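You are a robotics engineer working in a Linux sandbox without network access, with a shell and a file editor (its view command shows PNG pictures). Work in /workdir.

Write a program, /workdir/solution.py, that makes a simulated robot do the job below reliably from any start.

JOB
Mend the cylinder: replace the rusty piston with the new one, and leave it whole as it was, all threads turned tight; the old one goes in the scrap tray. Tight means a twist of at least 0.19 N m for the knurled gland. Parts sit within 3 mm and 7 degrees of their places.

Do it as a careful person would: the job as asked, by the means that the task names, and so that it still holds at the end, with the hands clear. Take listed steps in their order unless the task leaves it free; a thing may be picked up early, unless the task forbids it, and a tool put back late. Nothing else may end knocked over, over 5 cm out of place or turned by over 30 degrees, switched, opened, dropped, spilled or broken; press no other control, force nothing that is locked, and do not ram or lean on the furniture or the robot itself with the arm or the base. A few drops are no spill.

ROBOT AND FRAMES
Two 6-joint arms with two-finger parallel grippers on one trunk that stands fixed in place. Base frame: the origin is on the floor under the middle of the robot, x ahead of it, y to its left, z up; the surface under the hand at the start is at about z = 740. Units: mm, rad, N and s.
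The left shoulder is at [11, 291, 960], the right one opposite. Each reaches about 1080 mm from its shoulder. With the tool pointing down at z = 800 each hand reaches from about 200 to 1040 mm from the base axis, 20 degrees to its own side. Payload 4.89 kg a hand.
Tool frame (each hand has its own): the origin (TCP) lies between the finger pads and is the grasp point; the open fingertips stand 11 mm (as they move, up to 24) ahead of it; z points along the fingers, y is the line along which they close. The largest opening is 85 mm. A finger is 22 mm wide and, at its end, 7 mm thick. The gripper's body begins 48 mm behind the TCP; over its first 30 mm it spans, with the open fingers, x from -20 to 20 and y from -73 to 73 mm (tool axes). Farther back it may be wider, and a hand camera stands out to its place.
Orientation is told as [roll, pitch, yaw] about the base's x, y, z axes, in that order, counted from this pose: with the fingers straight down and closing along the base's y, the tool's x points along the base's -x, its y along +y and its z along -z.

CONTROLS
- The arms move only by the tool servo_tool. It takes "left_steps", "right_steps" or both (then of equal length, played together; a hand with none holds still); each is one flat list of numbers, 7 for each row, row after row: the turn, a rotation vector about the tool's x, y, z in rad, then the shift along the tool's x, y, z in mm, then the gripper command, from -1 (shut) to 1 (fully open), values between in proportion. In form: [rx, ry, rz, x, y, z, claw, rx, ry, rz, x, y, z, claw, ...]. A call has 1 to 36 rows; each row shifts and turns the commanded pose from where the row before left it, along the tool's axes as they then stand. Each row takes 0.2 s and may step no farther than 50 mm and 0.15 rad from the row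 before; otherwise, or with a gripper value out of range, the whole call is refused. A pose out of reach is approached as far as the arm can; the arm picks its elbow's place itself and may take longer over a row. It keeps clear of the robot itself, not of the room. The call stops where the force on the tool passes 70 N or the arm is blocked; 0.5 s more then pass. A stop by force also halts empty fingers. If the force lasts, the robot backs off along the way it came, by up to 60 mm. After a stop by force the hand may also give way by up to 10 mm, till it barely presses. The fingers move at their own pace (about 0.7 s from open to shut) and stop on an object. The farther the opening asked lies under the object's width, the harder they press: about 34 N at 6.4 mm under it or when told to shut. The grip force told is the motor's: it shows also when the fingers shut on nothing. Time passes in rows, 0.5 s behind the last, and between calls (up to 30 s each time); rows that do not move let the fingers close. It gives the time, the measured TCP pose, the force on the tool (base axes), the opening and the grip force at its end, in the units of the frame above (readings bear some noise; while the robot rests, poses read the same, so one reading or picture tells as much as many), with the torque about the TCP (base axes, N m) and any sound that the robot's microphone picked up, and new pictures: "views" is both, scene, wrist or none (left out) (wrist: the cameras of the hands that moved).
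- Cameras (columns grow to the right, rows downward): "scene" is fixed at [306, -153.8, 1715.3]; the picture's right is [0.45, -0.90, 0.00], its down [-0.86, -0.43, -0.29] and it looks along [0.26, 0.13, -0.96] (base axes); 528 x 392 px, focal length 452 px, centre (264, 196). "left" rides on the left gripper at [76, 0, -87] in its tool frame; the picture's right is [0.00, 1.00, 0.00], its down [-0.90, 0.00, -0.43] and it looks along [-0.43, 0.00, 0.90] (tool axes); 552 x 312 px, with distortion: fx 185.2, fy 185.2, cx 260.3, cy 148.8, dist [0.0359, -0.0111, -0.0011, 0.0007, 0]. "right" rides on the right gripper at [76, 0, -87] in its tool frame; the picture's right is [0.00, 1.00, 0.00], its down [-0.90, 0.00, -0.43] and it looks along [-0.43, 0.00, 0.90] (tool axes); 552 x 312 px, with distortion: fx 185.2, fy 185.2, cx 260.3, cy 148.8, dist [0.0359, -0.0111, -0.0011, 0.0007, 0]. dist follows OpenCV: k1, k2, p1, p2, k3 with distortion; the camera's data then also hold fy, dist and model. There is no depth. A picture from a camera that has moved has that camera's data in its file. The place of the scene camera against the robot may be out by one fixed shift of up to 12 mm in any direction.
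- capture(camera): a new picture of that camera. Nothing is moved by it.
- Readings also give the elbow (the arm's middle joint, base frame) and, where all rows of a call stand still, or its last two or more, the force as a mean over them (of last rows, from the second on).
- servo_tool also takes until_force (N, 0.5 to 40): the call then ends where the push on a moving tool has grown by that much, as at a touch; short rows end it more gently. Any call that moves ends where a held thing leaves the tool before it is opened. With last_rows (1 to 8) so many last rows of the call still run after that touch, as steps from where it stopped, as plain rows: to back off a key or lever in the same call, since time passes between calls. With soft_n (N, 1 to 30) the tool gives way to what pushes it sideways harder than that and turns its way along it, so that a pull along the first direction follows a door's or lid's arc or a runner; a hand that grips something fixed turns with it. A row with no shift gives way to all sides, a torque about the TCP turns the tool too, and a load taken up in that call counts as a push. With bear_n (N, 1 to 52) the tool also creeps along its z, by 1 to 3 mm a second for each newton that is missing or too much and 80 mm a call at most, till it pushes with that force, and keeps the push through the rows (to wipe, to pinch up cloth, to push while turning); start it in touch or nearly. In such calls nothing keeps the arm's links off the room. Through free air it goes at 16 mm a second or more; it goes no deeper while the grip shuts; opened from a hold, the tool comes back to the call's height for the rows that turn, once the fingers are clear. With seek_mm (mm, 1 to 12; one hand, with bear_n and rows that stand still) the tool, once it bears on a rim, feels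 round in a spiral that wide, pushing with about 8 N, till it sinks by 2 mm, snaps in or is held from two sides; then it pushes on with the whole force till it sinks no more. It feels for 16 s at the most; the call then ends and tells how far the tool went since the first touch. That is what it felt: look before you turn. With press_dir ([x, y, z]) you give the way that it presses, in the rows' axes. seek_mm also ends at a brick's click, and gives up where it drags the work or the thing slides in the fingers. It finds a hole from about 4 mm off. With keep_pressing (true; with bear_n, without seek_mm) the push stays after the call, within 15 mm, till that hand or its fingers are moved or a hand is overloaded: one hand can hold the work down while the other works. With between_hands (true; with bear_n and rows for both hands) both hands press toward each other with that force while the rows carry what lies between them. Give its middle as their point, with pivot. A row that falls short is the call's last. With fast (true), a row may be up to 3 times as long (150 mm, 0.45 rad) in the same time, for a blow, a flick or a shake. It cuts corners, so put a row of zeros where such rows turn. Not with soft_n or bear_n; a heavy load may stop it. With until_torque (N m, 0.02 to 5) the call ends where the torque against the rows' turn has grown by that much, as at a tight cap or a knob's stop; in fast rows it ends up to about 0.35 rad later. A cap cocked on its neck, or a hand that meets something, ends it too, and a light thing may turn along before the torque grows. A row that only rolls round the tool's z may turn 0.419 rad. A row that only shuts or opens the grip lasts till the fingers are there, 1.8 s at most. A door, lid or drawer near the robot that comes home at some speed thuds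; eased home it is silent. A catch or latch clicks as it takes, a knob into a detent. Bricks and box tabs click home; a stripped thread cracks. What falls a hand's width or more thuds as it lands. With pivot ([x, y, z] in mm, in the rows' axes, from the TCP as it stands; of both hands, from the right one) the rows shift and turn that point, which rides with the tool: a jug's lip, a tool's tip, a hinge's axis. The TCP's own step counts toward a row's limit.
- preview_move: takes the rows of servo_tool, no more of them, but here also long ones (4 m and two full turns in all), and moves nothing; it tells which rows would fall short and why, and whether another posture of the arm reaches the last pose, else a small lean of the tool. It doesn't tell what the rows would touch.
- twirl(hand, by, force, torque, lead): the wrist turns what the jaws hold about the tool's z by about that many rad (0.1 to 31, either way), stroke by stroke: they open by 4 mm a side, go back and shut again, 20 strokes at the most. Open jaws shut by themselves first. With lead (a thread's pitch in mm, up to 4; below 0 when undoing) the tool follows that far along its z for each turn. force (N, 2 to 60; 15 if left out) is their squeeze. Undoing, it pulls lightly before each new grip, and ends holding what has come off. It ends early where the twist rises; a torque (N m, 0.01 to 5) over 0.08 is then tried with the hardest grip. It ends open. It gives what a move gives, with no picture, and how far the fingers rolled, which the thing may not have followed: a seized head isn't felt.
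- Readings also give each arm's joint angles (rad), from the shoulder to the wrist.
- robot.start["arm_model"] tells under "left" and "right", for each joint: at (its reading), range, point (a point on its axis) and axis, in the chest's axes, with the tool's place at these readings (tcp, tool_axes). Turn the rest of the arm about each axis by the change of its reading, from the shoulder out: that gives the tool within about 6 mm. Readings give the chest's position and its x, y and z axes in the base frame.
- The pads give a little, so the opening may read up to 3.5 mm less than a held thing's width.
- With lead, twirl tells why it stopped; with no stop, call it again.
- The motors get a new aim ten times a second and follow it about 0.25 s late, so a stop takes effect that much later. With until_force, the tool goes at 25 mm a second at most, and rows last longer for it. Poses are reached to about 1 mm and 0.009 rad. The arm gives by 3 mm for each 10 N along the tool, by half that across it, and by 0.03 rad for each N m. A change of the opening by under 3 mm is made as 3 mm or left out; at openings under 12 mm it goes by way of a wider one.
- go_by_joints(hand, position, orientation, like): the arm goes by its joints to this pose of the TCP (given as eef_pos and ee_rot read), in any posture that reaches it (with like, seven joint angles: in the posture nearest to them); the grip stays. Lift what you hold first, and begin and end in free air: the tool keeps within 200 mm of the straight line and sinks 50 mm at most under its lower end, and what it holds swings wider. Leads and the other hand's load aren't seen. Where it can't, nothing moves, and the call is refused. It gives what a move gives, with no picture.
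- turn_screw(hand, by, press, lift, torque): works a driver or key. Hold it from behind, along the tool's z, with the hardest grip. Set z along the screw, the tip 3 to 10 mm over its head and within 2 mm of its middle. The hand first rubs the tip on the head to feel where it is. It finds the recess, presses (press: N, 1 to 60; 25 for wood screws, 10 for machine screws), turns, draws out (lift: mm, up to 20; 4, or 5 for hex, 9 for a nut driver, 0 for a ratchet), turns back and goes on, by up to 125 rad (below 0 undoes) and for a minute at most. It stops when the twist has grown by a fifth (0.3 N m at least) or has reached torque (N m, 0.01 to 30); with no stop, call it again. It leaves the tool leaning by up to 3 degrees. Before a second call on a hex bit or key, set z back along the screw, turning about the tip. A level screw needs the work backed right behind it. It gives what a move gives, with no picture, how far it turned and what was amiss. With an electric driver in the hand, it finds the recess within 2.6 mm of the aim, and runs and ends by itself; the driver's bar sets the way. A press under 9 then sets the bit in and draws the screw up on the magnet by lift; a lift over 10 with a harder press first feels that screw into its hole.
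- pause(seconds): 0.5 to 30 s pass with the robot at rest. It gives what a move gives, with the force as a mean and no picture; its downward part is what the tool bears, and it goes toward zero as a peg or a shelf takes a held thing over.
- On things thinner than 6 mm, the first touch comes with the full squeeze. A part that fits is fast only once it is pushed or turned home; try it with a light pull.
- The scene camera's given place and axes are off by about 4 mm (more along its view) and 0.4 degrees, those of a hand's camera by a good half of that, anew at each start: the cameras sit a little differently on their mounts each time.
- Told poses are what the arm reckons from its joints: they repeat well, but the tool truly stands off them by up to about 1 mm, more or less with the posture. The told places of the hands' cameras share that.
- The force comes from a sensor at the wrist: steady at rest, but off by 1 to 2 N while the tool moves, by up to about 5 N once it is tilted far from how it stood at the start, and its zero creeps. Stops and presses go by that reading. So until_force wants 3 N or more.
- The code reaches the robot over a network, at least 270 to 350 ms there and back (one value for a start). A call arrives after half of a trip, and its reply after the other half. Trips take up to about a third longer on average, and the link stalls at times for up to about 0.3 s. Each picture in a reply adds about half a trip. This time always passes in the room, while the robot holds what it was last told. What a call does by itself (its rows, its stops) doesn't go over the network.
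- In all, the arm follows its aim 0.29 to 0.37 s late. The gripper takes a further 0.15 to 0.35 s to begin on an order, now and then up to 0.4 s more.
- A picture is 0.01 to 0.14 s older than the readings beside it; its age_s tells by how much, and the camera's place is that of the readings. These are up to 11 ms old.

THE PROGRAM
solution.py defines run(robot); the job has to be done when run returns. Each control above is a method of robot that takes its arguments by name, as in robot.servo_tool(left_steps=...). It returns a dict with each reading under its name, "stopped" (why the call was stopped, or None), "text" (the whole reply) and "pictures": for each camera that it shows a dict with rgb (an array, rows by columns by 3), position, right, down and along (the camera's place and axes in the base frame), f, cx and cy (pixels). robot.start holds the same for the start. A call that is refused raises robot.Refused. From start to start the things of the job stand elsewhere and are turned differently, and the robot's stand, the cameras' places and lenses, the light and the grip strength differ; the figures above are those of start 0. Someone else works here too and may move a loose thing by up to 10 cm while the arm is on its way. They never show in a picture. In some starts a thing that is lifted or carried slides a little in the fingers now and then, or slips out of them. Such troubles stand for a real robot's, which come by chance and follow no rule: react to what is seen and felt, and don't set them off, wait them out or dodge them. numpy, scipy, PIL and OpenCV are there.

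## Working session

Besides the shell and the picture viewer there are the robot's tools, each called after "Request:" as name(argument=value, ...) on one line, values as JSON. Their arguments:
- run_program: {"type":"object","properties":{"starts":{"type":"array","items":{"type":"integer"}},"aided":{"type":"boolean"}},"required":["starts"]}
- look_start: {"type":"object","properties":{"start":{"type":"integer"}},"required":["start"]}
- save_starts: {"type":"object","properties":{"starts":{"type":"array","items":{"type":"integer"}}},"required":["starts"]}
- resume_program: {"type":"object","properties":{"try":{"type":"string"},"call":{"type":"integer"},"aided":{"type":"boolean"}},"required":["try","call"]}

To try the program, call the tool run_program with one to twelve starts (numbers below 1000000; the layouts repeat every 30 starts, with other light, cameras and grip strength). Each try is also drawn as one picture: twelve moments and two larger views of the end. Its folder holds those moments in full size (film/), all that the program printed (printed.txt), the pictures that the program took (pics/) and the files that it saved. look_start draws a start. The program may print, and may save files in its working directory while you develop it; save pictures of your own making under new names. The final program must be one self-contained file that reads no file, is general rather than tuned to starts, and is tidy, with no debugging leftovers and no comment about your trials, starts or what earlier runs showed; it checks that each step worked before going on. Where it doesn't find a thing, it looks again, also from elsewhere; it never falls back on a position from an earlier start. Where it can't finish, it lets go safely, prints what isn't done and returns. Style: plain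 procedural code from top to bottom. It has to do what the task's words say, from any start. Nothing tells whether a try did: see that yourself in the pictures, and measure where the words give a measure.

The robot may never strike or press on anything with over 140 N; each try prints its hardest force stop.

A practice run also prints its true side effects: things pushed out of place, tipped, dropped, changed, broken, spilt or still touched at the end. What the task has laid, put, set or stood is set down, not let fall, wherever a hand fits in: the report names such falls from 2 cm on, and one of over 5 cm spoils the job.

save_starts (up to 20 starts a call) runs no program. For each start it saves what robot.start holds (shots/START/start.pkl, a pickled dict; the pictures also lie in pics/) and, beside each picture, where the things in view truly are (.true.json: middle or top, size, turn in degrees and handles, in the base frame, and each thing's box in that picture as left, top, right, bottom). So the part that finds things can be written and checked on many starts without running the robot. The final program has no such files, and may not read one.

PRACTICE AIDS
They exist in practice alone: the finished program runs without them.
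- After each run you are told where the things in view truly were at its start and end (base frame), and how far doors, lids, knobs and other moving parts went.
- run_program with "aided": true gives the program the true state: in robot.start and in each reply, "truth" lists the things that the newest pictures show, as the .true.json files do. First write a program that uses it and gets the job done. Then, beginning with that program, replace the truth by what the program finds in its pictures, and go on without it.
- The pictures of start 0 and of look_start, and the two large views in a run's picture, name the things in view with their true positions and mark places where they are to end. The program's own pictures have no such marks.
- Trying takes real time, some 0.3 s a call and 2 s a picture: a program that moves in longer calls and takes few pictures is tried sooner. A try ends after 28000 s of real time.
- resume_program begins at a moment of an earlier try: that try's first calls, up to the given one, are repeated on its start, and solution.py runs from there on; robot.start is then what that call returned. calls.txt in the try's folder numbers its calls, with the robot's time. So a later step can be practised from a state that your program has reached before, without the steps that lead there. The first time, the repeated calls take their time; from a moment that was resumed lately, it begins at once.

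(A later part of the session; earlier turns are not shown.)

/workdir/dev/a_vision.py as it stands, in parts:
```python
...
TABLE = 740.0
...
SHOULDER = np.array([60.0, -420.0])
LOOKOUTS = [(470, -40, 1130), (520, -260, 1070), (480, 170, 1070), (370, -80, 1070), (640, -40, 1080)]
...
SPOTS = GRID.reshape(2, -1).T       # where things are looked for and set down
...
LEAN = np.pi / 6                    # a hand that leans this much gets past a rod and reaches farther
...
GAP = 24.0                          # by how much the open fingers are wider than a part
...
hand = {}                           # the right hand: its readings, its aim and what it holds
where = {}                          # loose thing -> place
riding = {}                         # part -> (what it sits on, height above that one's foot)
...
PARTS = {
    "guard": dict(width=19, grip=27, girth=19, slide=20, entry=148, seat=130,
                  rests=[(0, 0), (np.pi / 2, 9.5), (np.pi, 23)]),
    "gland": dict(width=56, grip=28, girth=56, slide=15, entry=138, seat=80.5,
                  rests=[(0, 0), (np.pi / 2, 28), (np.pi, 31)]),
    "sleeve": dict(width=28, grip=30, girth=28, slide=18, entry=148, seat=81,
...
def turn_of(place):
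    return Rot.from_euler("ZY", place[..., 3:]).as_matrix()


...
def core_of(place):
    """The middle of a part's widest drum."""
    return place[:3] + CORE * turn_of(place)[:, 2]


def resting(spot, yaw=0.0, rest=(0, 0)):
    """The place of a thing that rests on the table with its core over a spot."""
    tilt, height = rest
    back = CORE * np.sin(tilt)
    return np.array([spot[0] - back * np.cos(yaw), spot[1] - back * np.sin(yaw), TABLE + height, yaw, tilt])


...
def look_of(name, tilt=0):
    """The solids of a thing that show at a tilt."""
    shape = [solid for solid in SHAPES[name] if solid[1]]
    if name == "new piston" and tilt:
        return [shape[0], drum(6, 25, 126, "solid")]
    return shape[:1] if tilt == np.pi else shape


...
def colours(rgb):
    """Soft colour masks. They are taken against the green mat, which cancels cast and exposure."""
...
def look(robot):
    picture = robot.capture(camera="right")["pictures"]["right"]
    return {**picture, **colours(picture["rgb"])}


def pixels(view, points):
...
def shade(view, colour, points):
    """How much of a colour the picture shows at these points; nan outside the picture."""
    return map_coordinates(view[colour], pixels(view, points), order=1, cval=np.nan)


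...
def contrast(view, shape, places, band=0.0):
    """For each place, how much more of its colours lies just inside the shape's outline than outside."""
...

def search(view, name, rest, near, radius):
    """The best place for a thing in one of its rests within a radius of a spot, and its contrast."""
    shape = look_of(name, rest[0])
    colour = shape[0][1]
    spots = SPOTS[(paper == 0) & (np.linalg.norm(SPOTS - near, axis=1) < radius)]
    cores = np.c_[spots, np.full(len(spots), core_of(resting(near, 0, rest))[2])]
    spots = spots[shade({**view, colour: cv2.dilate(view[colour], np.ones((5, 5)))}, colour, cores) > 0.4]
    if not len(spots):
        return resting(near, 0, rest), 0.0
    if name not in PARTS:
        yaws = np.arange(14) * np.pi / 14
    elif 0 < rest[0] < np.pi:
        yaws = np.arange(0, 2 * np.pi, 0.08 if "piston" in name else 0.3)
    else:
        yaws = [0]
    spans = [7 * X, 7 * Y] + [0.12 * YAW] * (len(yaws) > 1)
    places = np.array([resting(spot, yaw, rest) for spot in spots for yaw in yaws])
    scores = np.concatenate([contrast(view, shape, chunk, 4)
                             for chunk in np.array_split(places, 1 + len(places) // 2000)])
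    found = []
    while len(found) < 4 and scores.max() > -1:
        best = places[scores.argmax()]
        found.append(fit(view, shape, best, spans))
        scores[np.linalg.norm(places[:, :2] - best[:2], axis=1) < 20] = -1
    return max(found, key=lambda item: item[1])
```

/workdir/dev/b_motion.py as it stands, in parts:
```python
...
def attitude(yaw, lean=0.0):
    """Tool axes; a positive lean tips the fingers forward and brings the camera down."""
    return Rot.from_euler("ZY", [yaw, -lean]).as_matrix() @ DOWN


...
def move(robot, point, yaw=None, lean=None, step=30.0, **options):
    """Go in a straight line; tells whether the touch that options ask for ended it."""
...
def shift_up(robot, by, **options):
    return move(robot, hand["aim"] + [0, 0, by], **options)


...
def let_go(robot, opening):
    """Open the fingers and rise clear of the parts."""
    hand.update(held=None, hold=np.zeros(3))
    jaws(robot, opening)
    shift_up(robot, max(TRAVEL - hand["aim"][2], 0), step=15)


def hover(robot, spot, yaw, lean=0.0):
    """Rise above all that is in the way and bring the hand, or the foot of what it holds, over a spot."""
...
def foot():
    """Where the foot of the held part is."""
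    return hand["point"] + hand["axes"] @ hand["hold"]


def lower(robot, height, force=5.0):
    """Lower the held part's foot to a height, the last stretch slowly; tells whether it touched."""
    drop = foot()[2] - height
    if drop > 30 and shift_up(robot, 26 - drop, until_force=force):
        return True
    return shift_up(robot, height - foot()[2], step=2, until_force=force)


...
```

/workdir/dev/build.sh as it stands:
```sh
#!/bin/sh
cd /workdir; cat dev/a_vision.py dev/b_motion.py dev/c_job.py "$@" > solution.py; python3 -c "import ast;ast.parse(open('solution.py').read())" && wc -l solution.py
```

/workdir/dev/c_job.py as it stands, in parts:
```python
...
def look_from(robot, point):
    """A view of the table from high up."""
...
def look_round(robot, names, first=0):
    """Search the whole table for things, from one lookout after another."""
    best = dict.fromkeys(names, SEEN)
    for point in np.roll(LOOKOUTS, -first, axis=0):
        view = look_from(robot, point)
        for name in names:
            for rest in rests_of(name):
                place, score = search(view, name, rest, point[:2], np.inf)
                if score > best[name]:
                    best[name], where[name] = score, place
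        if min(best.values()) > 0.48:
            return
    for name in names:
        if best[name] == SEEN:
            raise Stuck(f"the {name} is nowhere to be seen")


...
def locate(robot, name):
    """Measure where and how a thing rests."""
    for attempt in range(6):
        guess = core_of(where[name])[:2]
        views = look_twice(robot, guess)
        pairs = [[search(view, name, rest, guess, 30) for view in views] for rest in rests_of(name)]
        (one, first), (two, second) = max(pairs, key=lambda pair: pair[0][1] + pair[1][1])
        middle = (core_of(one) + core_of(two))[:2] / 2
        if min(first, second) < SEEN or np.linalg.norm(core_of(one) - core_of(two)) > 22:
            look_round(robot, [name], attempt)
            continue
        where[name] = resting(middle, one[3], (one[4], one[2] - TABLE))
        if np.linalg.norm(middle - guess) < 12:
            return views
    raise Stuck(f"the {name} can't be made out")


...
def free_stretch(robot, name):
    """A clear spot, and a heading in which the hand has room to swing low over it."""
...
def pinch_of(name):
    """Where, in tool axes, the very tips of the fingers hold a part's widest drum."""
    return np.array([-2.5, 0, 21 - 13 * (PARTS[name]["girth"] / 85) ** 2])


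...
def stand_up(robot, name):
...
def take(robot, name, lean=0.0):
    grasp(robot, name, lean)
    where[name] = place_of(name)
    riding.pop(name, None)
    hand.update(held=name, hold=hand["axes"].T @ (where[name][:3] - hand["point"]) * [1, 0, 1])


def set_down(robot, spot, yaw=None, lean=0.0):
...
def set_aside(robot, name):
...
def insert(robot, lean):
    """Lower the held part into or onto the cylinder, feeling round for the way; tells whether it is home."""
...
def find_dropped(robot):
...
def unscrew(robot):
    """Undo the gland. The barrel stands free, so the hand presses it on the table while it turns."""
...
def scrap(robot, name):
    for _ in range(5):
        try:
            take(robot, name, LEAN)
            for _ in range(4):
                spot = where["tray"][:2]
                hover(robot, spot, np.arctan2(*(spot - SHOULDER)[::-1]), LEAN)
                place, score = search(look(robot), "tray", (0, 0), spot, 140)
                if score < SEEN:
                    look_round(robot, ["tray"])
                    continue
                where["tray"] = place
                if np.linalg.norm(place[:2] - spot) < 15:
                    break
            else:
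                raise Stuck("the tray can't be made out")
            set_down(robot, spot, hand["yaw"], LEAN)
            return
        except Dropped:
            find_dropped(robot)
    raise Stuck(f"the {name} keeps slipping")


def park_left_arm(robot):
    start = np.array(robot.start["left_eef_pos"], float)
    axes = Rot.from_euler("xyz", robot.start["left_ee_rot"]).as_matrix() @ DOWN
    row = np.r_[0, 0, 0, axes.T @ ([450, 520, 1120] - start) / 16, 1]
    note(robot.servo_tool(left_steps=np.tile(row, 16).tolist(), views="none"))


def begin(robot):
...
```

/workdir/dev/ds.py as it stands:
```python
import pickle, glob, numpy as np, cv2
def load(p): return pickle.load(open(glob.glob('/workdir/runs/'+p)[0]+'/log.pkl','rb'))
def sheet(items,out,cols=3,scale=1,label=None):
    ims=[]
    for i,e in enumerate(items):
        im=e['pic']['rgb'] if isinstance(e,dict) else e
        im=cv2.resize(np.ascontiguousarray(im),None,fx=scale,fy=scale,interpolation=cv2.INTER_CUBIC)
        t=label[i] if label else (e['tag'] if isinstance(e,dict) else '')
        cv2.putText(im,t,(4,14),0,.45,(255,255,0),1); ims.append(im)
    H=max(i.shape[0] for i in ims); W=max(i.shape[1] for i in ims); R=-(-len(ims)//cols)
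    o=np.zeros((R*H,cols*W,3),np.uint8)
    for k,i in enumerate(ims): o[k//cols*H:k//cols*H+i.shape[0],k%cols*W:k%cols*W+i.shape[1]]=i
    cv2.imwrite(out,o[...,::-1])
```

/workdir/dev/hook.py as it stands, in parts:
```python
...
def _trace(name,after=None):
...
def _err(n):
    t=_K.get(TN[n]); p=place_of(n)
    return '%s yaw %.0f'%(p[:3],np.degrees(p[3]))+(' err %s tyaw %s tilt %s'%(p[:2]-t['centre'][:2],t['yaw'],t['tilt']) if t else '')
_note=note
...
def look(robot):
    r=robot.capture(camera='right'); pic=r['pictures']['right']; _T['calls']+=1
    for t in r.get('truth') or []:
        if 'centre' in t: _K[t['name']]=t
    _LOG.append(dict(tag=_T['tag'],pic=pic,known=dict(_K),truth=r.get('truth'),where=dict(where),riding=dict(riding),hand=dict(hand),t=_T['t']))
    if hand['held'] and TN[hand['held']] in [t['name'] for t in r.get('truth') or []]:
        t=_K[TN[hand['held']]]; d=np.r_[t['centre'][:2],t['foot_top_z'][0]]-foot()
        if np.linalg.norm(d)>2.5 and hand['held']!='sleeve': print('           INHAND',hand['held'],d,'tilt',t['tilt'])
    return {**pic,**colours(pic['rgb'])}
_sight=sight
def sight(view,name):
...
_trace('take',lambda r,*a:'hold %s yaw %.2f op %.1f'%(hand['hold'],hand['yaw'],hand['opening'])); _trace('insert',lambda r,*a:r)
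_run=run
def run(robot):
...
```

```bash
cd /workdir && cat > dev/p3.py <<'E'
import sys,time; sys.path.insert(0,'dev')
from ds import *; import a_vision as A
np.set_printoptions(suppress=True,precision=2,linewidth=170)
TN={'barrel':'cylinder barrel','tray':'scrap tray','new piston':'new piston','guard':'thread guard','gland':'knurled gland','sleeve':'stop sleeve','rusty piston':'rusty piston'}
def V(e): return {**e['pic'],**A.colours(e['pic']['rgb'])}
if __name__=='__main__':
  res={}
  for d in sorted(glob.glob('runs/01[57]_start*')):
    L=load(d[5:]); i=0
    e=L[0]; v=V(e); o=d[9:]
    for n in ('barrel','new piston','tray'):
        p,s=A.search(v,n,(0,0),np.zeros(2),np.inf); o+=' %s %.2f err %.0f'%(n,s,np.linalg.norm(p[:2]-e['known'][TN[n]]['centre'][:2]))
    print(o)
    while i<len(L)-1:
        e,f=L[i],L[i+1]
        if e['tag'].startswith('locate') and f['tag']==e['tag']:
            n=e['tag'][7:]; t=f['known'][TN[n]]; i+=2
            if t['tilt']>5 or np.linalg.norm(e['where'][n][:2]-t['centre'][:2])>15: continue
            r=[A.search(V(x),n,(0,0),np.array(t['centre'][:2]),30) for x in (e,f)]
            key=n+(' '+'+'.join(k[:5] for k in e['riding'] if k in('guard','gland')) if n=='barrel' else '')+(' held' if e['hand']['held'] else '')
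            res.setdefault(key,[]).append([min(r[0][1],r[1][1]),*((r[0][0]+r[1][0])[:2]/2-t['centre'][:2])])
        else: i+=1
  for k,a in res.items():
    a=np.array(a); print('%-28s'%k,len(a),'score min/med %.2f %.2f'%(a[:,0].min(),np.median(a[:,0])),'mean',a[:,1:].mean(0),'sd',a[:,1:].std(0),'max',np.abs(a[:,1:]).max())
E
time python3 dev/p3.py
```

```text
start10 barrel 0.51 err 8 new piston 0.57 err 9 tray 0.66 err 9
start19 barrel 0.55 err 411 new piston 0.58 err 4 tray 0.69 err 5
start25 barrel 0.55 err 402 new piston 0.58 err 2 tray 0.64 err 2Traceback (most recent call last):
  File "/workdir/dev/p3.py", line 12, in <module>
    p,s=A.search(v,n,(0,0),np.zeros(2),np.inf); o+=' %s %.2f err %.0f'%(n,s,np.linalg.norm(p[:2]-e['known'][TN[n]]['centre'][:2]))
                                                                                                 ~~~~~~~~~~^^^^^^^
KeyError: 'scrap tray'

real	0m13.317s
user	0m23.970s
sys	0m0.339s
```

```bash
cd /workdir && python3 - <<'E'
a=open('dev/a_vision.py').read()
a=a.replace('''def search(view, name, rest, near, radius):
    """The best place for a thing in one of its rests within a radius of a spot, and its contrast."""
    shape = look_of(name, rest[0])
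    colour = shape[0][1]
    spots = SPOTS[(paper == 0) & (np.linalg.norm(SPOTS - near, axis=1) < radius)]
    cores = np.c_[spots, np.full(len(spots), core_of(resting(near, 0, rest))[2])]
    spots = spots[shade({**view, colour: cv2.dilate(view[colour], np.ones((5, 5)))}, colour, cores) > 0.4]
    if not len(spots):
        return resting(near, 0, rest), 0.0
''','''def search(view, name, rest=(0, 0), near=None, radius=30):
    """The best place for a thing in one of its rests, near a spot or anywhere, and its contrast."""
    shape = look_of(name, rest[0])
    if near is None:                    # what sits on a thing tells it from look-alikes
        spots = SPOTS[paper == 0]
        shape += [(edges + height * np.eye(10)[2], colour) for part, (carrier, height) in riding.items()
                  if carrier == name and part in ("gland", "guard") for edges, colour in look_of(part)]
    else:
        spots = SPOTS[np.linalg.norm(SPOTS - near, axis=1) < radius]
    colour = shape[0][1]
    cores = np.c_[spots, np.full(len(spots), core_of(resting(np.zeros(2), 0, rest))[2])]
    spots = spots[shade({**view, colour: cv2.dilate(view[colour], np.ones((5, 5)))}, colour, cores) > 0.4]
    if not len(spots):
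        return np.zeros(5), 0.0
''')
open('dev/a_vision.py','w').write(a)
c=open('dev/c_job.py').read()
c=c.replace('search(view, name, rest, point[:2], np.inf)','search(view, name, rest)').replace('search(view, name, rest, guess, 30)','search(view, name, rest, guess)').replace('search(look(robot), "tray", (0, 0), spot, 140)','search(look(robot), "tray", near=spot, radius=140)')
open('dev/c_job.py','w').write(c)
p=open('dev/p3.py').read()
p=p.replace("p,s=A.search(v,n,(0,0),np.zeros(2),np.inf)","A.riding.update(e['riding']); p,s=A.search(v,n)").replace("e['known'][TN[n]]['centre'][:2]))\n    print","L[3]['known'].get(TN[n],{'centre':[0,0]})['centre'][:2]))\n    print")
open('dev/p3.py','w').write(p)
E
time python3 dev/p3.py
```

```text
start10 barrel 0.42 err 6 new piston 0.57 err 9 tray 0.66 err 9
start19 barrel 0.44 err 1 new piston 0.58 err 4 tray 0.69 err 5
start25 barrel 0.41 err 4 new piston 0.58 err 2 tray 0.64 err 2
start26 barrel 0.40 err 2 new piston 0.55 err 3 tray 0.73 err 7
start11 barrel 0.42 err 1 new piston 0.56 err 2 tray 0.75 err 1
start12 barrel 0.46 err 2 new piston 0.59 err 1 tray 0.72 err 1
start13 barrel 0.43 err 3 new piston 0.56 err 4 tray 0.61 err 4
start14 barrel 0.16 err 4 new piston 0.59 err 5 tray 0.66 err 3
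start15 barrel 0.46 err 4 new piston 0.59 err 3 tray 0.67 err 4
start16 barrel 0.42 err 6 new piston 0.58 err 5 tray 0.75 err 5
start17 barrel 0.45 err 2 new piston 0.55 err 1 tray 0.71 err 4
start18 barrel 0.44 err 1 new piston 0.61 err 1 tray 0.68 err 3
start20 barrel 0.49 err 3 new piston 0.58 err 4 tray 0.72 err 2
start21 barrel 0.46 err 1 new piston 0.56 err 1 tray 0.73 err 3
start22 barrel 0.44 err 1 new piston 0.55 err 1 tray 0.75 err 1
start23 barrel 0.44 err 4 new piston 0.73 err 3 tray 0.73 err 3
barrel guard+gland           16 score min/med 0.40 0.46 mean [-0.21 -0.17] sd [0.56 0.57] max 1.1308184882814203
barrel gland                 32 score min/med 0.37 0.44 mean [-0.16 -0.25] sd [0.55 0.54] max 1.7993388007812428
barrel                       17 score min/med 0.42 0.51 mean [-0.04 -0.17] sd [0.53 0.49] max 1.2617812499999985
new piston                   16 score min/med 0.46 0.50 mean [-0.25  0.43] sd [0.48 0.64] max 1.4570544531250107
barrel  held                 49 score min/med 0.39 0.52 mean [-0.11 -0.19] sd [0.56 0.56] max 1.4089288554686163
rusty piston                 29 score min/med 0.48 0.54 mean [ 0.05 -0.17] sd [0.46 0.51] max 1.3741658593749975
gland                        17 score min/med 0.44 0.51 mean [-0.18  0.21] sd [0.52 0.72] max 1.3846838789062303
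guard                        15 score min/med 0.00 0.62 mean [-28.43   6.31] sd [105.99  23.44] max 425.0
barrel gland held            15 score min/med 0.37 0.45 mean [ 0.09 -0.12] sd [0.6  0.67] max 1.7536635664062459
real	1m31.504s
user	2m51.159s
sys	0m0.998s
```

```bash
cd /workdir && python3 - <<'E'
h=open('dev/hook.py').read()
i=h.index('_sight=sight'); j=h.index('_run=run')
h=h[:i]+'''_search=search
_SC=[]
def search(view,name,*a,**k):
    r=_search(view,name,*a,**k); _SC.append(r[1]); return r
def _sc():
    s=' '.join('%.2f'%x for x in _SC[-6:]); _SC.clear(); return s
for _n in 'set_aside install scrap unscrew screw_tight find_dropped set_down stand_up lay_out tip_up'.split():
    if _n in globals(): _trace(_n)
_trace('locate',lambda r,n,*a:'pic %d '%(len(_LOG)-2)+_err(n)+' | '+_sc()); _trace('free_spot',lambda r:r); _trace('free_stretch',lambda r,*a:r); _trace('look_round',lambda r,ns,*a:[_err(n) for n in ns]+[_sc()])
_trace('take',lambda r,*a:'hold %s yaw %.2f op %.1f'%(hand['hold'],hand['yaw'],hand['opening'])); _trace('insert',lambda r,*a:r)
_clasp=clasp
def clasp(*a):
    r=_clasp(*a)
    if not r: print('           MISSED')
    return r
'''+h[j:]
h=h.replace("""'%s yaw %.0f'%(p[:3],np.degrees(p[3]))+(' err %s tyaw %s tilt %s'%(p[:2]-t['centre'][:2],t['yaw'],t['tilt']) if t else '')""","""'%s yaw %.0f tilt %.0f'%(p[:2],np.degrees(p[3]),np.degrees(p[4]))+(' err %s true %s/%s'%((p[:3]+turn_of(p)[:,2]*t['size'][2]/2)[:2]-t['centre'][:2],t['yaw'],t['tilt']) if t else '')""")
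h=h.replace("hand['held']!='sleeve':","hand['held']!='sleeve' and 0:")
open('dev/hook.py','w').write(h)
E
cat > dev/x2.py <<'E'


# ---- dev: topple things and stand them up
rng=np.random.default_rng()
def rests_of(name):
    if name not in PARTS: return [(0,0)]
    t=_K.get(TN[name])
    if t is None or name=='sleeve' and 0: return PARTS[name]['rests']
    return [min(PARTS[name]['rests'],key=lambda r:abs(r[0]-np.radians(t['tilt'])))]
def raw_turn(robot,name,heading,z):
    core=np.r_[core_of(where[name])[:2],TABLE+z]; pinch=pinch_of(name)
    if clasp(robot, core - attitude(heading, -.94) @ pinch, heading, -.94, PARTS[name]["girth"]):
        hand.update(held=name, hold=pinch); shift_up(robot,25,step=10)
        move(robot, core + [0, 0, 45] - attitude(heading, .63) @ pinch, heading, .63)
        lower(robot,TABLE,4); let_go(robot,hand['width']+GAP)
def spill(robot,name,lean,z):
    spot,heading=free_stretch(robot,name)
    take(robot,name,LEAN if name=='sleeve' else 0.); yaw=rng.uniform(-.5,1.8)
    hover(robot,spot,yaw,lean); move(robot,hand['aim']+[0,0,TABLE+z-foot()[2]]); where[name]=resting(spot)
    let_go(robot,hand['width']+GAP); look_from(robot,LOOKOUTS[0]); look_from(robot,np.r_[spot,1030])
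    t=_K.get(TN[name]); print('SPILT',name,t)
    if t and name!='sleeve' and 'piston' not in name: where[name]=resting(t['centre'])
def run(robot):
    begin(robot); set_aside(robot,'guard'); unscrew(robot); set_aside(robot,'gland'); set_aside(robot,'rusty piston')
    def attempt(f):
        try: f()
        except Dropped: find_dropped(robot)
        except Stuck as e:
            print('STUCK',e); let_go(robot,85)
    def up(name):
        locate(robot,name)
        if where[name][4]: stand_up(robot,name)
    def gland():
        spot,heading=free_stretch(robot,'gland'); take(robot,'gland'); set_down(robot,spot); locate(robot,'gland')
        raw_turn(robot,'gland',heading,10.5); locate(robot,'gland'); raw_turn(robot,'gland',heading,28); up('gland'); set_aside(robot,'gland')
    def guard():
        spot,heading=free_stretch(robot,'guard'); take(robot,'guard'); set_down(robot,spot); locate(robot,'guard')
        raw_turn(robot,'guard',heading,11); locate(robot,'guard'); up('guard'); set_aside(robot,'guard')
    attempt(guard); attempt(gland)
    attempt(lambda:(spill(robot,'new piston',-.9,25),up('new piston'),set_aside(robot,'new piston')))
    attempt(lambda:(spill(robot,'sleeve',-.75,30),up('sleeve'),set_aside(robot,'sleeve')))
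    attempt(lambda:(spill(robot,'rusty piston',-.9,25),up('rusty piston')))
E
dev/build.sh dev/x2.py dev/hook.py
```

```text
908 solution.py
```

Request:
run_program(starts=[31,42], aided=true)

```text
start 31: the program ran to its end; ended at 680 s after 263 calls; force stops 0; side effects: none; picture: runs/018_start31/film.png
truly, at the start (base frame, mm): cylinder barrel middle [618.0, -188.0, 784.0], turned -126.0 degrees; new piston middle [572.0, -80.0, 803.0], turned 37.0 degrees; thread guard middle [618.0, -188.0, 881.0], turned -126.0 degrees; knurled gland middle [618.0, -188.0, 832.0], turned -126.0 degrees; rusty piston middle [618.0, -188.0, 825.0], turned -126.0 degrees; scrap tray top [505.0, 193.0, 744.0], turned 99.0 degrees; thick lobed hub middle [531.0, -445.0, 756.0], turned -90.0 degrees; scrap tray middle [505.0, 193.0, 755.0], turned -81.0 degrees; thin lobed hub middle [661.0, -444.0, 756.0], turned -55.0 degrees; leaflet middle [847.0, 68.0, 873.0], turned -82.0 degrees
truly, at the end (base frame, mm): cylinder barrel middle [619.0, -187.0, 784.0], turned -125.0 degrees; new piston middle [565.0, -13.0, 754.0], turned 124.0 degrees; stop sleeve middle [694.0, -39.0, 770.0], turned -126.0 degrees; thread guard middle [500.0, -160.0, 751.0], turned -138.0 degrees; knurled gland middle [348.0, -347.0, 755.0], turned 3.0 degrees; rusty piston middle [694.0, -39.0, 803.0], turned -124.0 degrees; scrap tray top [505.0, 193.0, 744.0], turned 99.0 degrees; scrap tray middle [505.0, 193.0, 755.0], turned -81.0 degrees; leaflet middle [847.0, 68.0, 873.0], turned -82.0 degrees; brown box inner wall middle [375.0, 648.0, 741.0], turned to 0.0 degrees (shut 90.0, open 0.0); brown box wall top middle [375.0, 675.0, 741.0], turned to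 -0.0 degrees (shut 90.0, open 0.0); brown box right front ear middle [480.0, 701.0, 741.0], turned to -0.0 degrees (shut 90.0, open 0.0); brown box front wall middle [375.0, 703.0, 741.0], turned to -0.0 degrees (shut 90.0, open 0.0); collar middle [564.0, 715.0, 748.0], turned -90.0 degrees
truly, parts that move: brown box inner wall turns from 90 (shut) to 0 (open) degrees: 0 at the start, 0 to 0 on the way, 0 at the end; brown box wall top turns from 90 (shut) to 0 (open) degrees: -0 at the start, -0 to -0 on the way, -0 at the end; brown box right front ear turns from 90 (shut) to 0 (open) degrees: -0 at the start, -0 to -0 on the way, -0 at the end; brown box front wall turns from 90 (shut) to 0 (open) degrees: -0 at the start, -0 to -0 on the way, -0 at the end

start 42: the program ran to its end; ended at 910 s after 356 calls; force stops 0; side effects: none; picture: runs/018_start42/film.png
truly, at the start (base frame, mm): cylinder barrel middle [630.0, -9.0, 784.0], turned -123.0 degrees; new piston middle [485.0, -163.0, 803.0], turned -156.0 degrees; thread guard middle [630.0, -9.0, 881.0], turned -123.0 degrees; knurled gland middle [630.0, -9.0, 832.0], turned -123.0 degrees; rusty piston middle [630.0, -9.0, 825.0], turned -123.0 degrees; scrap tray top [539.0, 143.0, 744.0], turned 96.0 degrees; scrap tray middle [539.0, 143.0, 755.0], turned -84.0 degrees; leaflet middle [844.0, 62.0, 873.0], turned -91.0 degrees; thick lobed hub middle [531.0, -445.0, 756.0], turned -90.0 degrees; thin lobed hub middle [660.0, -445.0, 756.0], turned -55.0 degrees
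truly, at the end (base frame, mm): cylinder barrel middle [629.0, -11.0, 784.0], turned -122.0 degrees; new piston middle [562.0, -116.0, 803.0], turned -98.0 degrees; stop sleeve middle [431.0, -70.0, 770.0], turned -102.0 degrees; thread guard middle [426.0, -313.0, 751.0], turned 130.0 degrees; knurled gland middle [592.0, -334.0, 768.0], turned 161.0 degrees; rusty piston middle [431.0, -70.0, 803.0], turned -101.0 degrees; scrap tray top [539.0, 143.0, 744.0], turned 96.0 degrees; brown box inner wall middle [375.0, 648.0, 741.0], turned to 0.0 degrees (shut 90.0, open 0.0); brown box wall top middle [375.0, 675.0, 741.0], turned to -0.0 degrees (shut 90.0, open 0.0); brown box right front ear middle [481.0, 701.0, 741.0], turned to -0.0 degrees (shut 90.0, open 0.0); brown box front wall middle [375.0, 703.0, 741.0], turned to -0.0 degrees (shut 90.0, open 0.0); scrap tray middle [539.0, 143.0, 755.0], turned -84.0 degrees; collar middle [564.0, 715.0, 748.0], turned -90.0 degrees
truly, parts that move: brown box inner wall turns from 90 (shut) to 0 (open) degrees: 0 at the start, 0 to 0 on the way, 0 at the end; brown box wall top turns from 90 (shut) to 0 (open) degrees: -0 at the start, -0 to -0 on the way, -0 at the end; brown box right front ear turns from 90 (shut) to 0 (open) degrees: -0 at the start, -0 to -0 on the way, -0 at the end; brown box front wall turns from 90 (shut) to 0 (open) degrees: -0 at the start, -0 to -0 on the way, -0 at the end
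```

```bash
cd /workdir && sed -n '/set_aside rusty/,$p' runs/018_start31/log.txt | sed 's/  */ /g' | grep -v " locate\|free_spot\| take \|hold" | cut -c1-150 | head -150
```

```text
 196.6 #79 set_aside rusty piston
 -> [695. -40.]
 -> pic 12 [ 620.1 -186.2] yaw 55 tilt 0 err [1.1 0.8] true -125.0/0 | 0.53 0.50
 221.1 #90 set_down [695.0, -40.0]
 . stopped in row {'until_force': 5.0} p [695. -38.9 835.4] foot 0.2 yaw 0.00 push -0.2 twist 0.00 op 11.7
 238.8 #96 free_stretch guard
 -> (array([ 415., -175.]), np.float64(1.704078388995958))
 -> pic 15 [ 495.5 -164.8] yaw 0 tilt 0 err [0.5 0.2] true -126.0/0 | 0.75 0.60
 265.4 #106 set_down [415.0, -175.0]
 . stopped in row {'until_force': 5.0} p [ 415.7 -174.9 767.5] foot -0.1 yaw 0.00 push -0.1 twist 0.00 op 18.7
 -> pic 17 [ 415.5 -175.1] yaw 0 tilt 0 err [ 0.5 -0.1] true -127.0/0 | 0.75 0.60
 . stopped in row {'until_force': 4} p [ 417.3 -189.8 766.1] foot 11.1 yaw 1.70 push 0.9 twist 0.11 op 18.5
 -> pic 19 [ 414.7 -160.2] yaw 276 tilt 90 err [0.9 0.4] true -173.0/90 | 0.73 0.73
 -> pic 21 [ 417.7 -183.5] yaw 99 tilt 90 err [ 0.8 -0.2] true -173.0/90 | 0.73 0.73
 340.6 #133 stand_up guard
 340.6 #133 free_stretch guard
 -> (array([ 445., -260.]), np.float64(1.4938686107363615))
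 346.9 #136 lay_out guard [445.0, -260.0] 1.49
 361.2 #139 set_down [445.0, -260.0] -1.65
 . stopped in row {'until_force': 5.0} p [ 443.8 -259.5 766.4] foot 0.1 yaw -1.65 push 0.2 twist 0.01 op 18.5
 -> pic 24 [ 443.2 -270.2] yaw 87 tilt 90 err [0.8 0.3] true 176.0/90 | 0.73 0.74
 386.2 #149 tip_up guard 1.51
 . stopped in row {'until_force': 4} p [ 442.6 -273.6 765.8] foot 10.8 yaw 1.51 push 0.6 twist 0.05 op 18.5
 -> pic 26 [ 444. -259.2] yaw 0 tilt 180 err [ 1. -0.2] true 132.0/180 | 0.65 0.54
 424.2 #162 tip_up guard 1.49
 . stopped in row {'until_force': 4} p [ 442.6 -273.2 766.4] foot 11.4 yaw 1.49 push 0.4 twist 0.05 op 18.5
 -> pic 28 [ 445.4 -246.3] yaw 266 tilt 90 err [0.7 0.3] true 175.0/90 | 0.75 0.72
 461.9 #175 tip_up guard 1.51
 . stopped in row {'until_force': 4} p [ 444.3 -270.2 768.3] foot 13.4 yaw 1.51 push 1.2 twist 0.06 op 18.5
 -> pic 30 [ 445.9 -256.1] yaw 0 tilt 0 err [ 0.9 -0.1] true -138.0/0 | 0.76 0.63
 499.2 #188 set_aside guard
 -> [ 500. -160.]
 -> pic 33 [ 446. -255.8] yaw 0 tilt 0 err [1. 0.2] true -138.0/0 | 0.76 0.62
 526.8 #198 set_down [500.0, -160.0]
 . stopped in row {'until_force': 5.0} p [ 501.1 -160.1 767.7] foot 0.3 yaw 0.00 push -0.5 twist -0.01 op 18.5
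 546.2 #204 free_stretch gland
 -> (array([ 450., -325.]), np.float64(0.23893644058616342))
 -> pic 36 [ 544.8 -290. ] yaw 0 tilt 0 err [ 0.8 -0. ] true 8.0/0 | 0.60 0.49
 572.8 #214 set_down [450.0, -325.0]
 . stopped in row {'until_force': 5.0} p [ 449.3 -324.7 768.9] foot 0.1 yaw 0.00 push -2.5 twist -0.01 op 55.2
 -> pic 38 [ 449.6 -324.5] yaw 0 tilt 0 err [0.6 0.5] true 8.0/0 | 0.62 0.51
STUCK a place is out of the arm's reach
 627.1 #234 free_stretch new piston
 -> (array([485., -50.]), np.float64(0.7163258312333624))
 -> pic 41 [572.3 -78.9] yaw 0 tilt 0 err [0.3 1.1] true 37.0/0 | 0.51 0.54
STUCK a place is out of the arm's reach
 670.6 #254 free_stretch sleeve
STUCK a place is out of the arm's reach
 675.1 #258 free_stretch rusty piston
STUCK a place is out of the arm's reach
END 679.5
```

```bash
cd /workdir && sed -n '/set_aside rusty/,$p' runs/018_start42/log.txt | sed 's/  */ /g' | grep -v " locate\|free_spot\| take \|hold\|stopped in\|set_down" | cut -c1-130 | tail -42; cat > dev/x3.py <<'E'


def run(robot):
    hand.update(held=None, hold=np.zeros(3), jaws=60, wanted_lean=0.0); park_left_arm(robot)
    move(robot,np.array([500,-100,1000.]),0.7,0.0)
    why={}
    for z in (766,935):
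      for lean in (-1.0,0.68):
        print('z',z,'lean',lean)
        for dist in (380,460,540,620,700):
            o=''
            for rel in np.arange(-1.6,1.7,0.4):
                spot=SHOULDER+dist*np.array([np.cos(.7),np.sin(.7)])
                at,axes=hand['aim'],hand['aim_axes']; rows=[]
                for pose in np.linspace(np.r_[at,hand['yaw'],0],np.r_[spot,z,.7+rel,lean],13)[1:]:
                    t=attitude(*pose[3:]); rows+=list(np.r_[Rot.from_matrix(axes.T@t).as_rotvec(),axes.T@(pose[:3]-at),0]); at,axes=pose[:3],t
                r=robot.preview_move(right_steps=rows); t=r['text']
                import re
                k=re.sub(r'[-\d.]+','#',t)[:150]; why.setdefault(k,(len(why),t)); o+=' %2d'%why[k][0]
            print(dist,o)
    for k,(i,t) in why.items(): print(i,t[:330].replace('\n',' | '))
E
dev/build.sh dev/x3.py
```

```text
 -> ['[ 595.4 -345.2] yaw 95 tilt 90 err [2. 4.2] true 161.0/90', '0.40 0.23 0.50']
STUCK the gland can't be made out
 722.4 #280 free_stretch new piston
 -> (array([ 420., -230.]), np.float64(0.8522887599641353))
 -> pic 60 [ 484.2 -161.9] yaw 0 tilt 0 err [-0.8 1.1] true -156.0/0 | 0.53 0.62
SPILT new piston {'name': 'new piston', 'centre': [507.0, -204.0, 754.0], 'size': [39.0, 39.0, 126.0], 'yaw': -52.0, 'tilt': 97, '
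 -> pic 66 [ 446.9 -218.8] yaw 14 tilt 97 err [0.5 0.8] true -52.0/97 | 0.50 0.36 0.51 0.43
 776.9 #307 stand_up new piston
 776.9 #307 free_stretch new piston
 -> (array([ 420., -460.]), np.float64(0.9893427788261044))
 783.4 #310 lay_out new piston [420.0, -460.0] 0.99
 -> pic 69 [ 416.1 -470.5] yaw 58 tilt 97 err [-0.4 1.3] true -16.0/97 | 0.60 0.37
 824.1 #323 tip_up new piston 1.00
 -> pic 71 [ 420.7 -460.5] yaw 0 tilt 0 err [-0.3 1.5] true -98.0/0 | 0.51 0.63
 862.9 #336 set_aside new piston
 -> [ 560. -115.]
 -> pic 74 [ 420.6 -460.2] yaw 0 tilt 0 err [-0.4 1.8] true -98.0/0 | 0.51 0.64
 905.8 #352 free_stretch sleeve
Traceback (most recent call last):
 File "solution.py", line 906, in run
 try: _run(robot)
 ~~~~^^^^^^^
 File "solution.py", line 840, in run
 attempt(lambda:(spill(robot,'sleeve',-.75,30),up('sleeve'),set_aside(robot,'sleeve')))
 ~~~~~~~^^^^^^^^^^^^^^^^^^^^^^^^^^^^^^^^^^^^^^^^^^^^^^^^^^^^^^^^^^^^^^^^^^^^^^^^^^^^^^^
 File "solution.py", line 825, in attempt
 try: f()
 ~^^
 File "solution.py", line 840, in <lambda>
 attempt(lambda:(spill(robot,'sleeve',-.75,30),up('sleeve'),set_aside(robot,'sleeve')))
 ~~~~~^^^^^^^^^^^^^^^^^^^^^^^^
 File "solution.py", line 816, in spill
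 spot,heading=free_stretch(robot,name)
 ~~~~~~~~~~~~^^^^^^^^^^^^
 File "solution.py", line 859, in g
 try: r=f(*a,**k)
 ~^^^^^^^^
 File "solution.py", line 505, in free_stretch
 merit = min(room[index], 70) + 2 * min(gap, 30) - 0.02 * np.linalg.norm(spot - where[name][:2])
 ~~~~~^^^^^^
KeyError: 'sleeve'
END 909.9
820 solution.py
```

Request:
run_program(starts=[13], aided=true)

```text
start 13: the program ran to its end; ended at 69 s after 182 calls; force stops 0; side effects: none; picture: runs/019_start13/film.png
truly, at the start (base frame, mm): cylinder barrel middle [553.0, 57.0, 784.0], turned -120.0 degrees; new piston middle [636.0, -166.0, 803.0], turned -62.0 degrees; thread guard middle [553.0, 57.0, 881.0], turned -120.0 degrees; knurled gland middle [553.0, 57.0, 832.0], turned -120.0 degrees; rusty piston middle [553.0, 57.0, 825.0], turned -120.0 degrees; scrap tray top [701.0, 143.0, 744.0], turned 175.0 degrees; thick lobed hub middle [631.0, -395.0, 756.0], turned -90.0 degrees; scrap tray middle [701.0, 143.0, 755.0], turned -5.0 degrees; thin lobed hub middle [760.0, -395.0, 756.0], turned -55.0 degrees
truly, at the end (base frame, mm): cylinder barrel middle [553.0, 57.0, 784.0], turned -120.0 degrees; new piston middle [636.0, -166.0, 803.0], turned -62.0 degrees; thread guard middle [553.0, 57.0, 881.0], turned -120.0 degrees; knurled gland middle [553.0, 57.0, 832.0], turned -120.0 degrees; rusty piston middle [553.0, 57.0, 825.0], turned -120.0 degrees; scrap tray top [701.0, 143.0, 744.0], turned 175.0 degrees; scrap tray middle [701.0, 143.0, 755.0], turned -5.0 degrees; thick lobed hub middle [631.0, -395.0, 756.0], turned -90.0 degrees; brown box inner wall middle [475.0, 698.0, 741.0], turned to 0.0 degrees (shut 90.0, open 0.0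); brown box wall top middle [475.0, 725.0, 741.0], turned to -0.0 degrees (shut 90.0, open 0.0); brown box front wall middle [475.0, 753.0, 741.0], turned to -0.0 degrees (shut 90.0, open 0.0)
truly, parts that move: brown box inner wall turns from 90 (shut) to 0 (open) degrees: 0 at the start, 0 to 0 on the way, 0 at the end; brown box wall top turns from 90 (shut) to 0 (open) degrees: -0 at the start, -0 to -0 on the way, -0 at the end; brown box front wall turns from 90 (shut) to 0 (open) degrees: -0 at the start, -0 to -0 on the way, -0 at the end
z 766 lean -1.0
380   0  0  0  0  0  0  0  0  0
460   0  0  0  0  0  0  0  0  0
540   0  0  0  0  0  0  0  0  0
620   0  0  0  0  0  0  0  0  0
700   0  0  0  1  1  1  0  0  0
z 766 lean 0.68
380   0  0  0  2  3  4  0  0  0
460   0  0  0  0  0  0  0  0  0
540   0  0  0  0  0  0  0  0  0
620   0  0  0  0  0  0  0  0  0
700   0  0  0  0  0  0  0  0  0
z 935 lean -1.0
380   0  0  0  0  0  0  0  0  0
460   0  0  0  0  0  0  0  0  0
540   0  0  0  0  0  0  0  0  0
620   0  0  0  0  0  0  0  0  0
700   0  0  0  5  5  1  0  0  0
z 935 lean 0.68
380   0  0  0  0  0  0  0  0  0
460   0  0  0  0  0  0  0  0  0
540   0  0  0  0  0  0  0  0  0
620   0  0  0  0  0  0  0  0  0
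700   0  0  0  0  0  0  0  0  0
0 every row is in reach
1 right hand would fall short: row 12 (row 12: joint 3 at its end (1 is at the shoulder); short by 8.0 mm and 0.035 rad; no clear posture reaches the last pose from here; it does with the tool turned by [0.297, -0.297, -0.314] rad about the base axes)
2 right hand would fall short: row 12 (row 12: the arm would meet the robot's body; short by 13.0 mm and 0.035 rad; no clear posture reaches the last pose from here; it does with the tool turned by [-0.192, -0.052, -0.157] rad about the base axes)
3 right hand would fall short: row 11, 12 (row 11: the arm would meet the robot's body; short by 20.0 mm and 0.052 rad; no clear posture reaches the last pose from here; it does with the tool turned by [-0.227, 0.052, -0.122] rad about the base axes)
4 right hand would fall short: row 11, 12 (row 11: the arm would meet the robot's body; short by 16.0 mm and 0.052 rad; another posture of the arm reaches the last pose)
5 right hand would fall short: row 11, 12 (row 11: joint 3 at its end (1 is at the shoulder); short by 4.0 mm and 0.017 rad; no clear posture reaches the last pose from here; it does with the tool turned by [0.297, -0.297, -0.314] rad about the base axes)
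```

```bash
cd /workdir && cat > dev/p4.py <<'E'
import sys; sys.path.insert(0,'dev')
from p3 import *; import ov
# crops of toppled parts with the scores of all rests: p4.py name run:idx ...
name=sys.argv[1]; ims=[]; lab=[]; C={}
for a in sys.argv[2:]:
    r,ii=a.split(':'); L=C.setdefault(r,None) or load(r); C[r]=L
    for i in map(int,ii.split(',')):
        e=L[i]; t=e['known'][TN[name]]; v=V(e); near=np.array(t['centre'][:2]) if 'piston' not in name else A.core_of(e['where'][name])[:2]
        res=[A.search(v,name,rest,near) for rest in A.PARTS[name]['rests']]
        k=np.argmin([abs(x[0]-np.radians(t['tilt'])) for x in A.PARTS[name]['rests']]); p=res[k][0]
        print(r,i,'tilt',t['tilt'],np.round([x[1] for x in res],2),p)
        h={'guard':14,'gland':32,'sleeve':20}.get(name,70); c=A.pixels(v,np.array([t['centre']],float))[:,0].round().astype(int)
        im=np.pad(v['rgb'],((99,99),(99,99),(0,0)))[c[0]+99-h:c[0]+99+h,c[1]+99-h:c[1]+99+h]
        ims.append(cv2.resize(im,(196,196),interpolation=cv2.INTER_CUBIC)); lab.append('%d t%d'%(i,t['tilt']))
sheet(ims,'m0.png',6,1,lab)
E
python3 dev/p4.py guard 018_start31:17,18,19,20,24,25,26,27,28,29,30,31 017_start13:31,32 018_start42:17,18,19,20; cp m0.png m1.png; grep -n "gland" runs/018_start42/log.txt | tail -12 | cut -c1-100; python3 dev/p4.py gland 018_start42:36,37,38,39,40,41 017_start23:12,13,15,16 018_start31:36,37
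```

```text
018_start31 17 tilt 0 [0.75 0.58 0.75] [ 414.16 -174.28  740.      0.      0.  ]
018_start31 18 tilt 0 [0.6  0.44 0.6 ] [ 416.82 -175.87  740.      0.      0.  ]
018_start31 19 tilt 90 [0.63 0.73 0.63] [ 413.32 -159.3   749.5     4.81    1.57]
018_start31 20 tilt 90 [0.65 0.73 0.65] [ 415.9  -161.14  749.5     4.84    1.57]
018_start31 24 tilt 90 [0.63 0.73 0.62] [ 441.7  -269.27  749.5     1.51    1.57]
018_start31 25 tilt 90 [0.66 0.74 0.66] [ 444.67 -271.19  749.5     1.52    1.57]
018_start31 26 tilt 180 [0.65 0.48 0.65] [ 442.54 -258.79  763.      0.      3.14]
018_start31 27 tilt 180 [0.54 0.39 0.54] [ 445.36 -259.64  763.      0.      3.14]
018_start31 28 tilt 90 [0.64 0.75 0.63] [ 444.03 -245.57  749.5     4.65    1.57]
018_start31 29 tilt 90 [0.64 0.72 0.63] [ 447.41 -247.    749.5     4.59    1.57]
018_start31 30 tilt 0 [0.76 0.59 0.76] [ 444.5  -255.32  740.      0.      0.  ]
018_start31 31 tilt 0 [0.63 0.48 0.64] [ 447.29 -256.8   740.      0.      0.  ]
017_start13 31 tilt 90 [0.52 0.73 0.52] [362.39  55.71 749.5    3.62   1.57]
017_start13 32 tilt 90 [0.53 0.71 0.53] [358.26  54.82 749.5    3.59   1.57]
018_start42 17 tilt 0 [0.66 0.48 0.66] [ 472.23 -263.89  740.      0.      0.  ]
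018_start42 18 tilt 90 [0.51 0.68 0.51] [ 468.01 -265.    749.5     0.01    1.57]
018_start42 19 tilt 90 [0.53 0.71 0.53] [ 461.73 -263.67  749.5     0.01    1.57]
018_start42 20 tilt 90 [0.51 0.67 0.51] [ 467.88 -264.82  749.5     0.05    1.57]
82: 530.8 #202   free_stretch gland
84: 536.8 #205   lay_out gland [590.0, -340.0] 1.25
87: 570.4 #214   locate gland
89: 577.4 #218   tip_up gland 1.25
91: 604.5 #227   locate gland
92: 614.3 #231     look_round ['gland'] 0
94: 642.0 #243     look_round ['gland'] 1
96: 662.4 #252     look_round ['gland'] 2
98: 678.2 #259     look_round ['gland'] 3
100: 697.6 #268     look_round ['gland'] 4
102: 712.0 #275     look_round ['gland'] 5
104:STUCK the gland can't be made out
018_start42 36 tilt 180 [0.34 0.17 0.68] [ 586.68 -337.23  771.      0.      3.14]
018_start42 37 tilt 90 [0.26 0.39 0.27] [ 587.56 -349.03  768.      1.21    1.57]
018_start42 38 tilt 90 [0.14 0.22 0.26] [ 586.51 -347.47  768.      1.29    1.57]
018_start42 39 tilt 90 [0.43 0.48 0.41] [ 583.92 -340.23  768.      1.16    1.57]
018_start42 40 tilt 90 [0.2  0.37 0.26] [ 585.14 -344.23  768.      1.23    1.57]
018_start42 41 tilt 90 [0.43 0.67 0.55] [ 588.12 -341.27  768.      1.33    1.57]
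017_start23 12 tilt 180 [0.37 0.16 0.66] [ 602.99 -333.43  771.      0.      3.14]
017_start23 13 tilt 180 [0.31 0.17 0.7 ] [ 606.7  -332.8   771.      0.      3.14]
017_start23 15 tilt 180 [0.36 0.18 0.63] [ 600.58 -335.95  771.      0.      3.14]
017_start23 16 tilt 180 [0.32 0.16 0.71] [ 604.52 -335.36  771.      0.      3.14]
018_start31 36 tilt 0 [0.6  0.34 0.52] [ 543.34 -289.23  740.      0.      0.  ]
018_start31 37 tilt 0 [0.49 0.27 0.61] [ 546.34 -290.82  740.      0.      0.  ]
```

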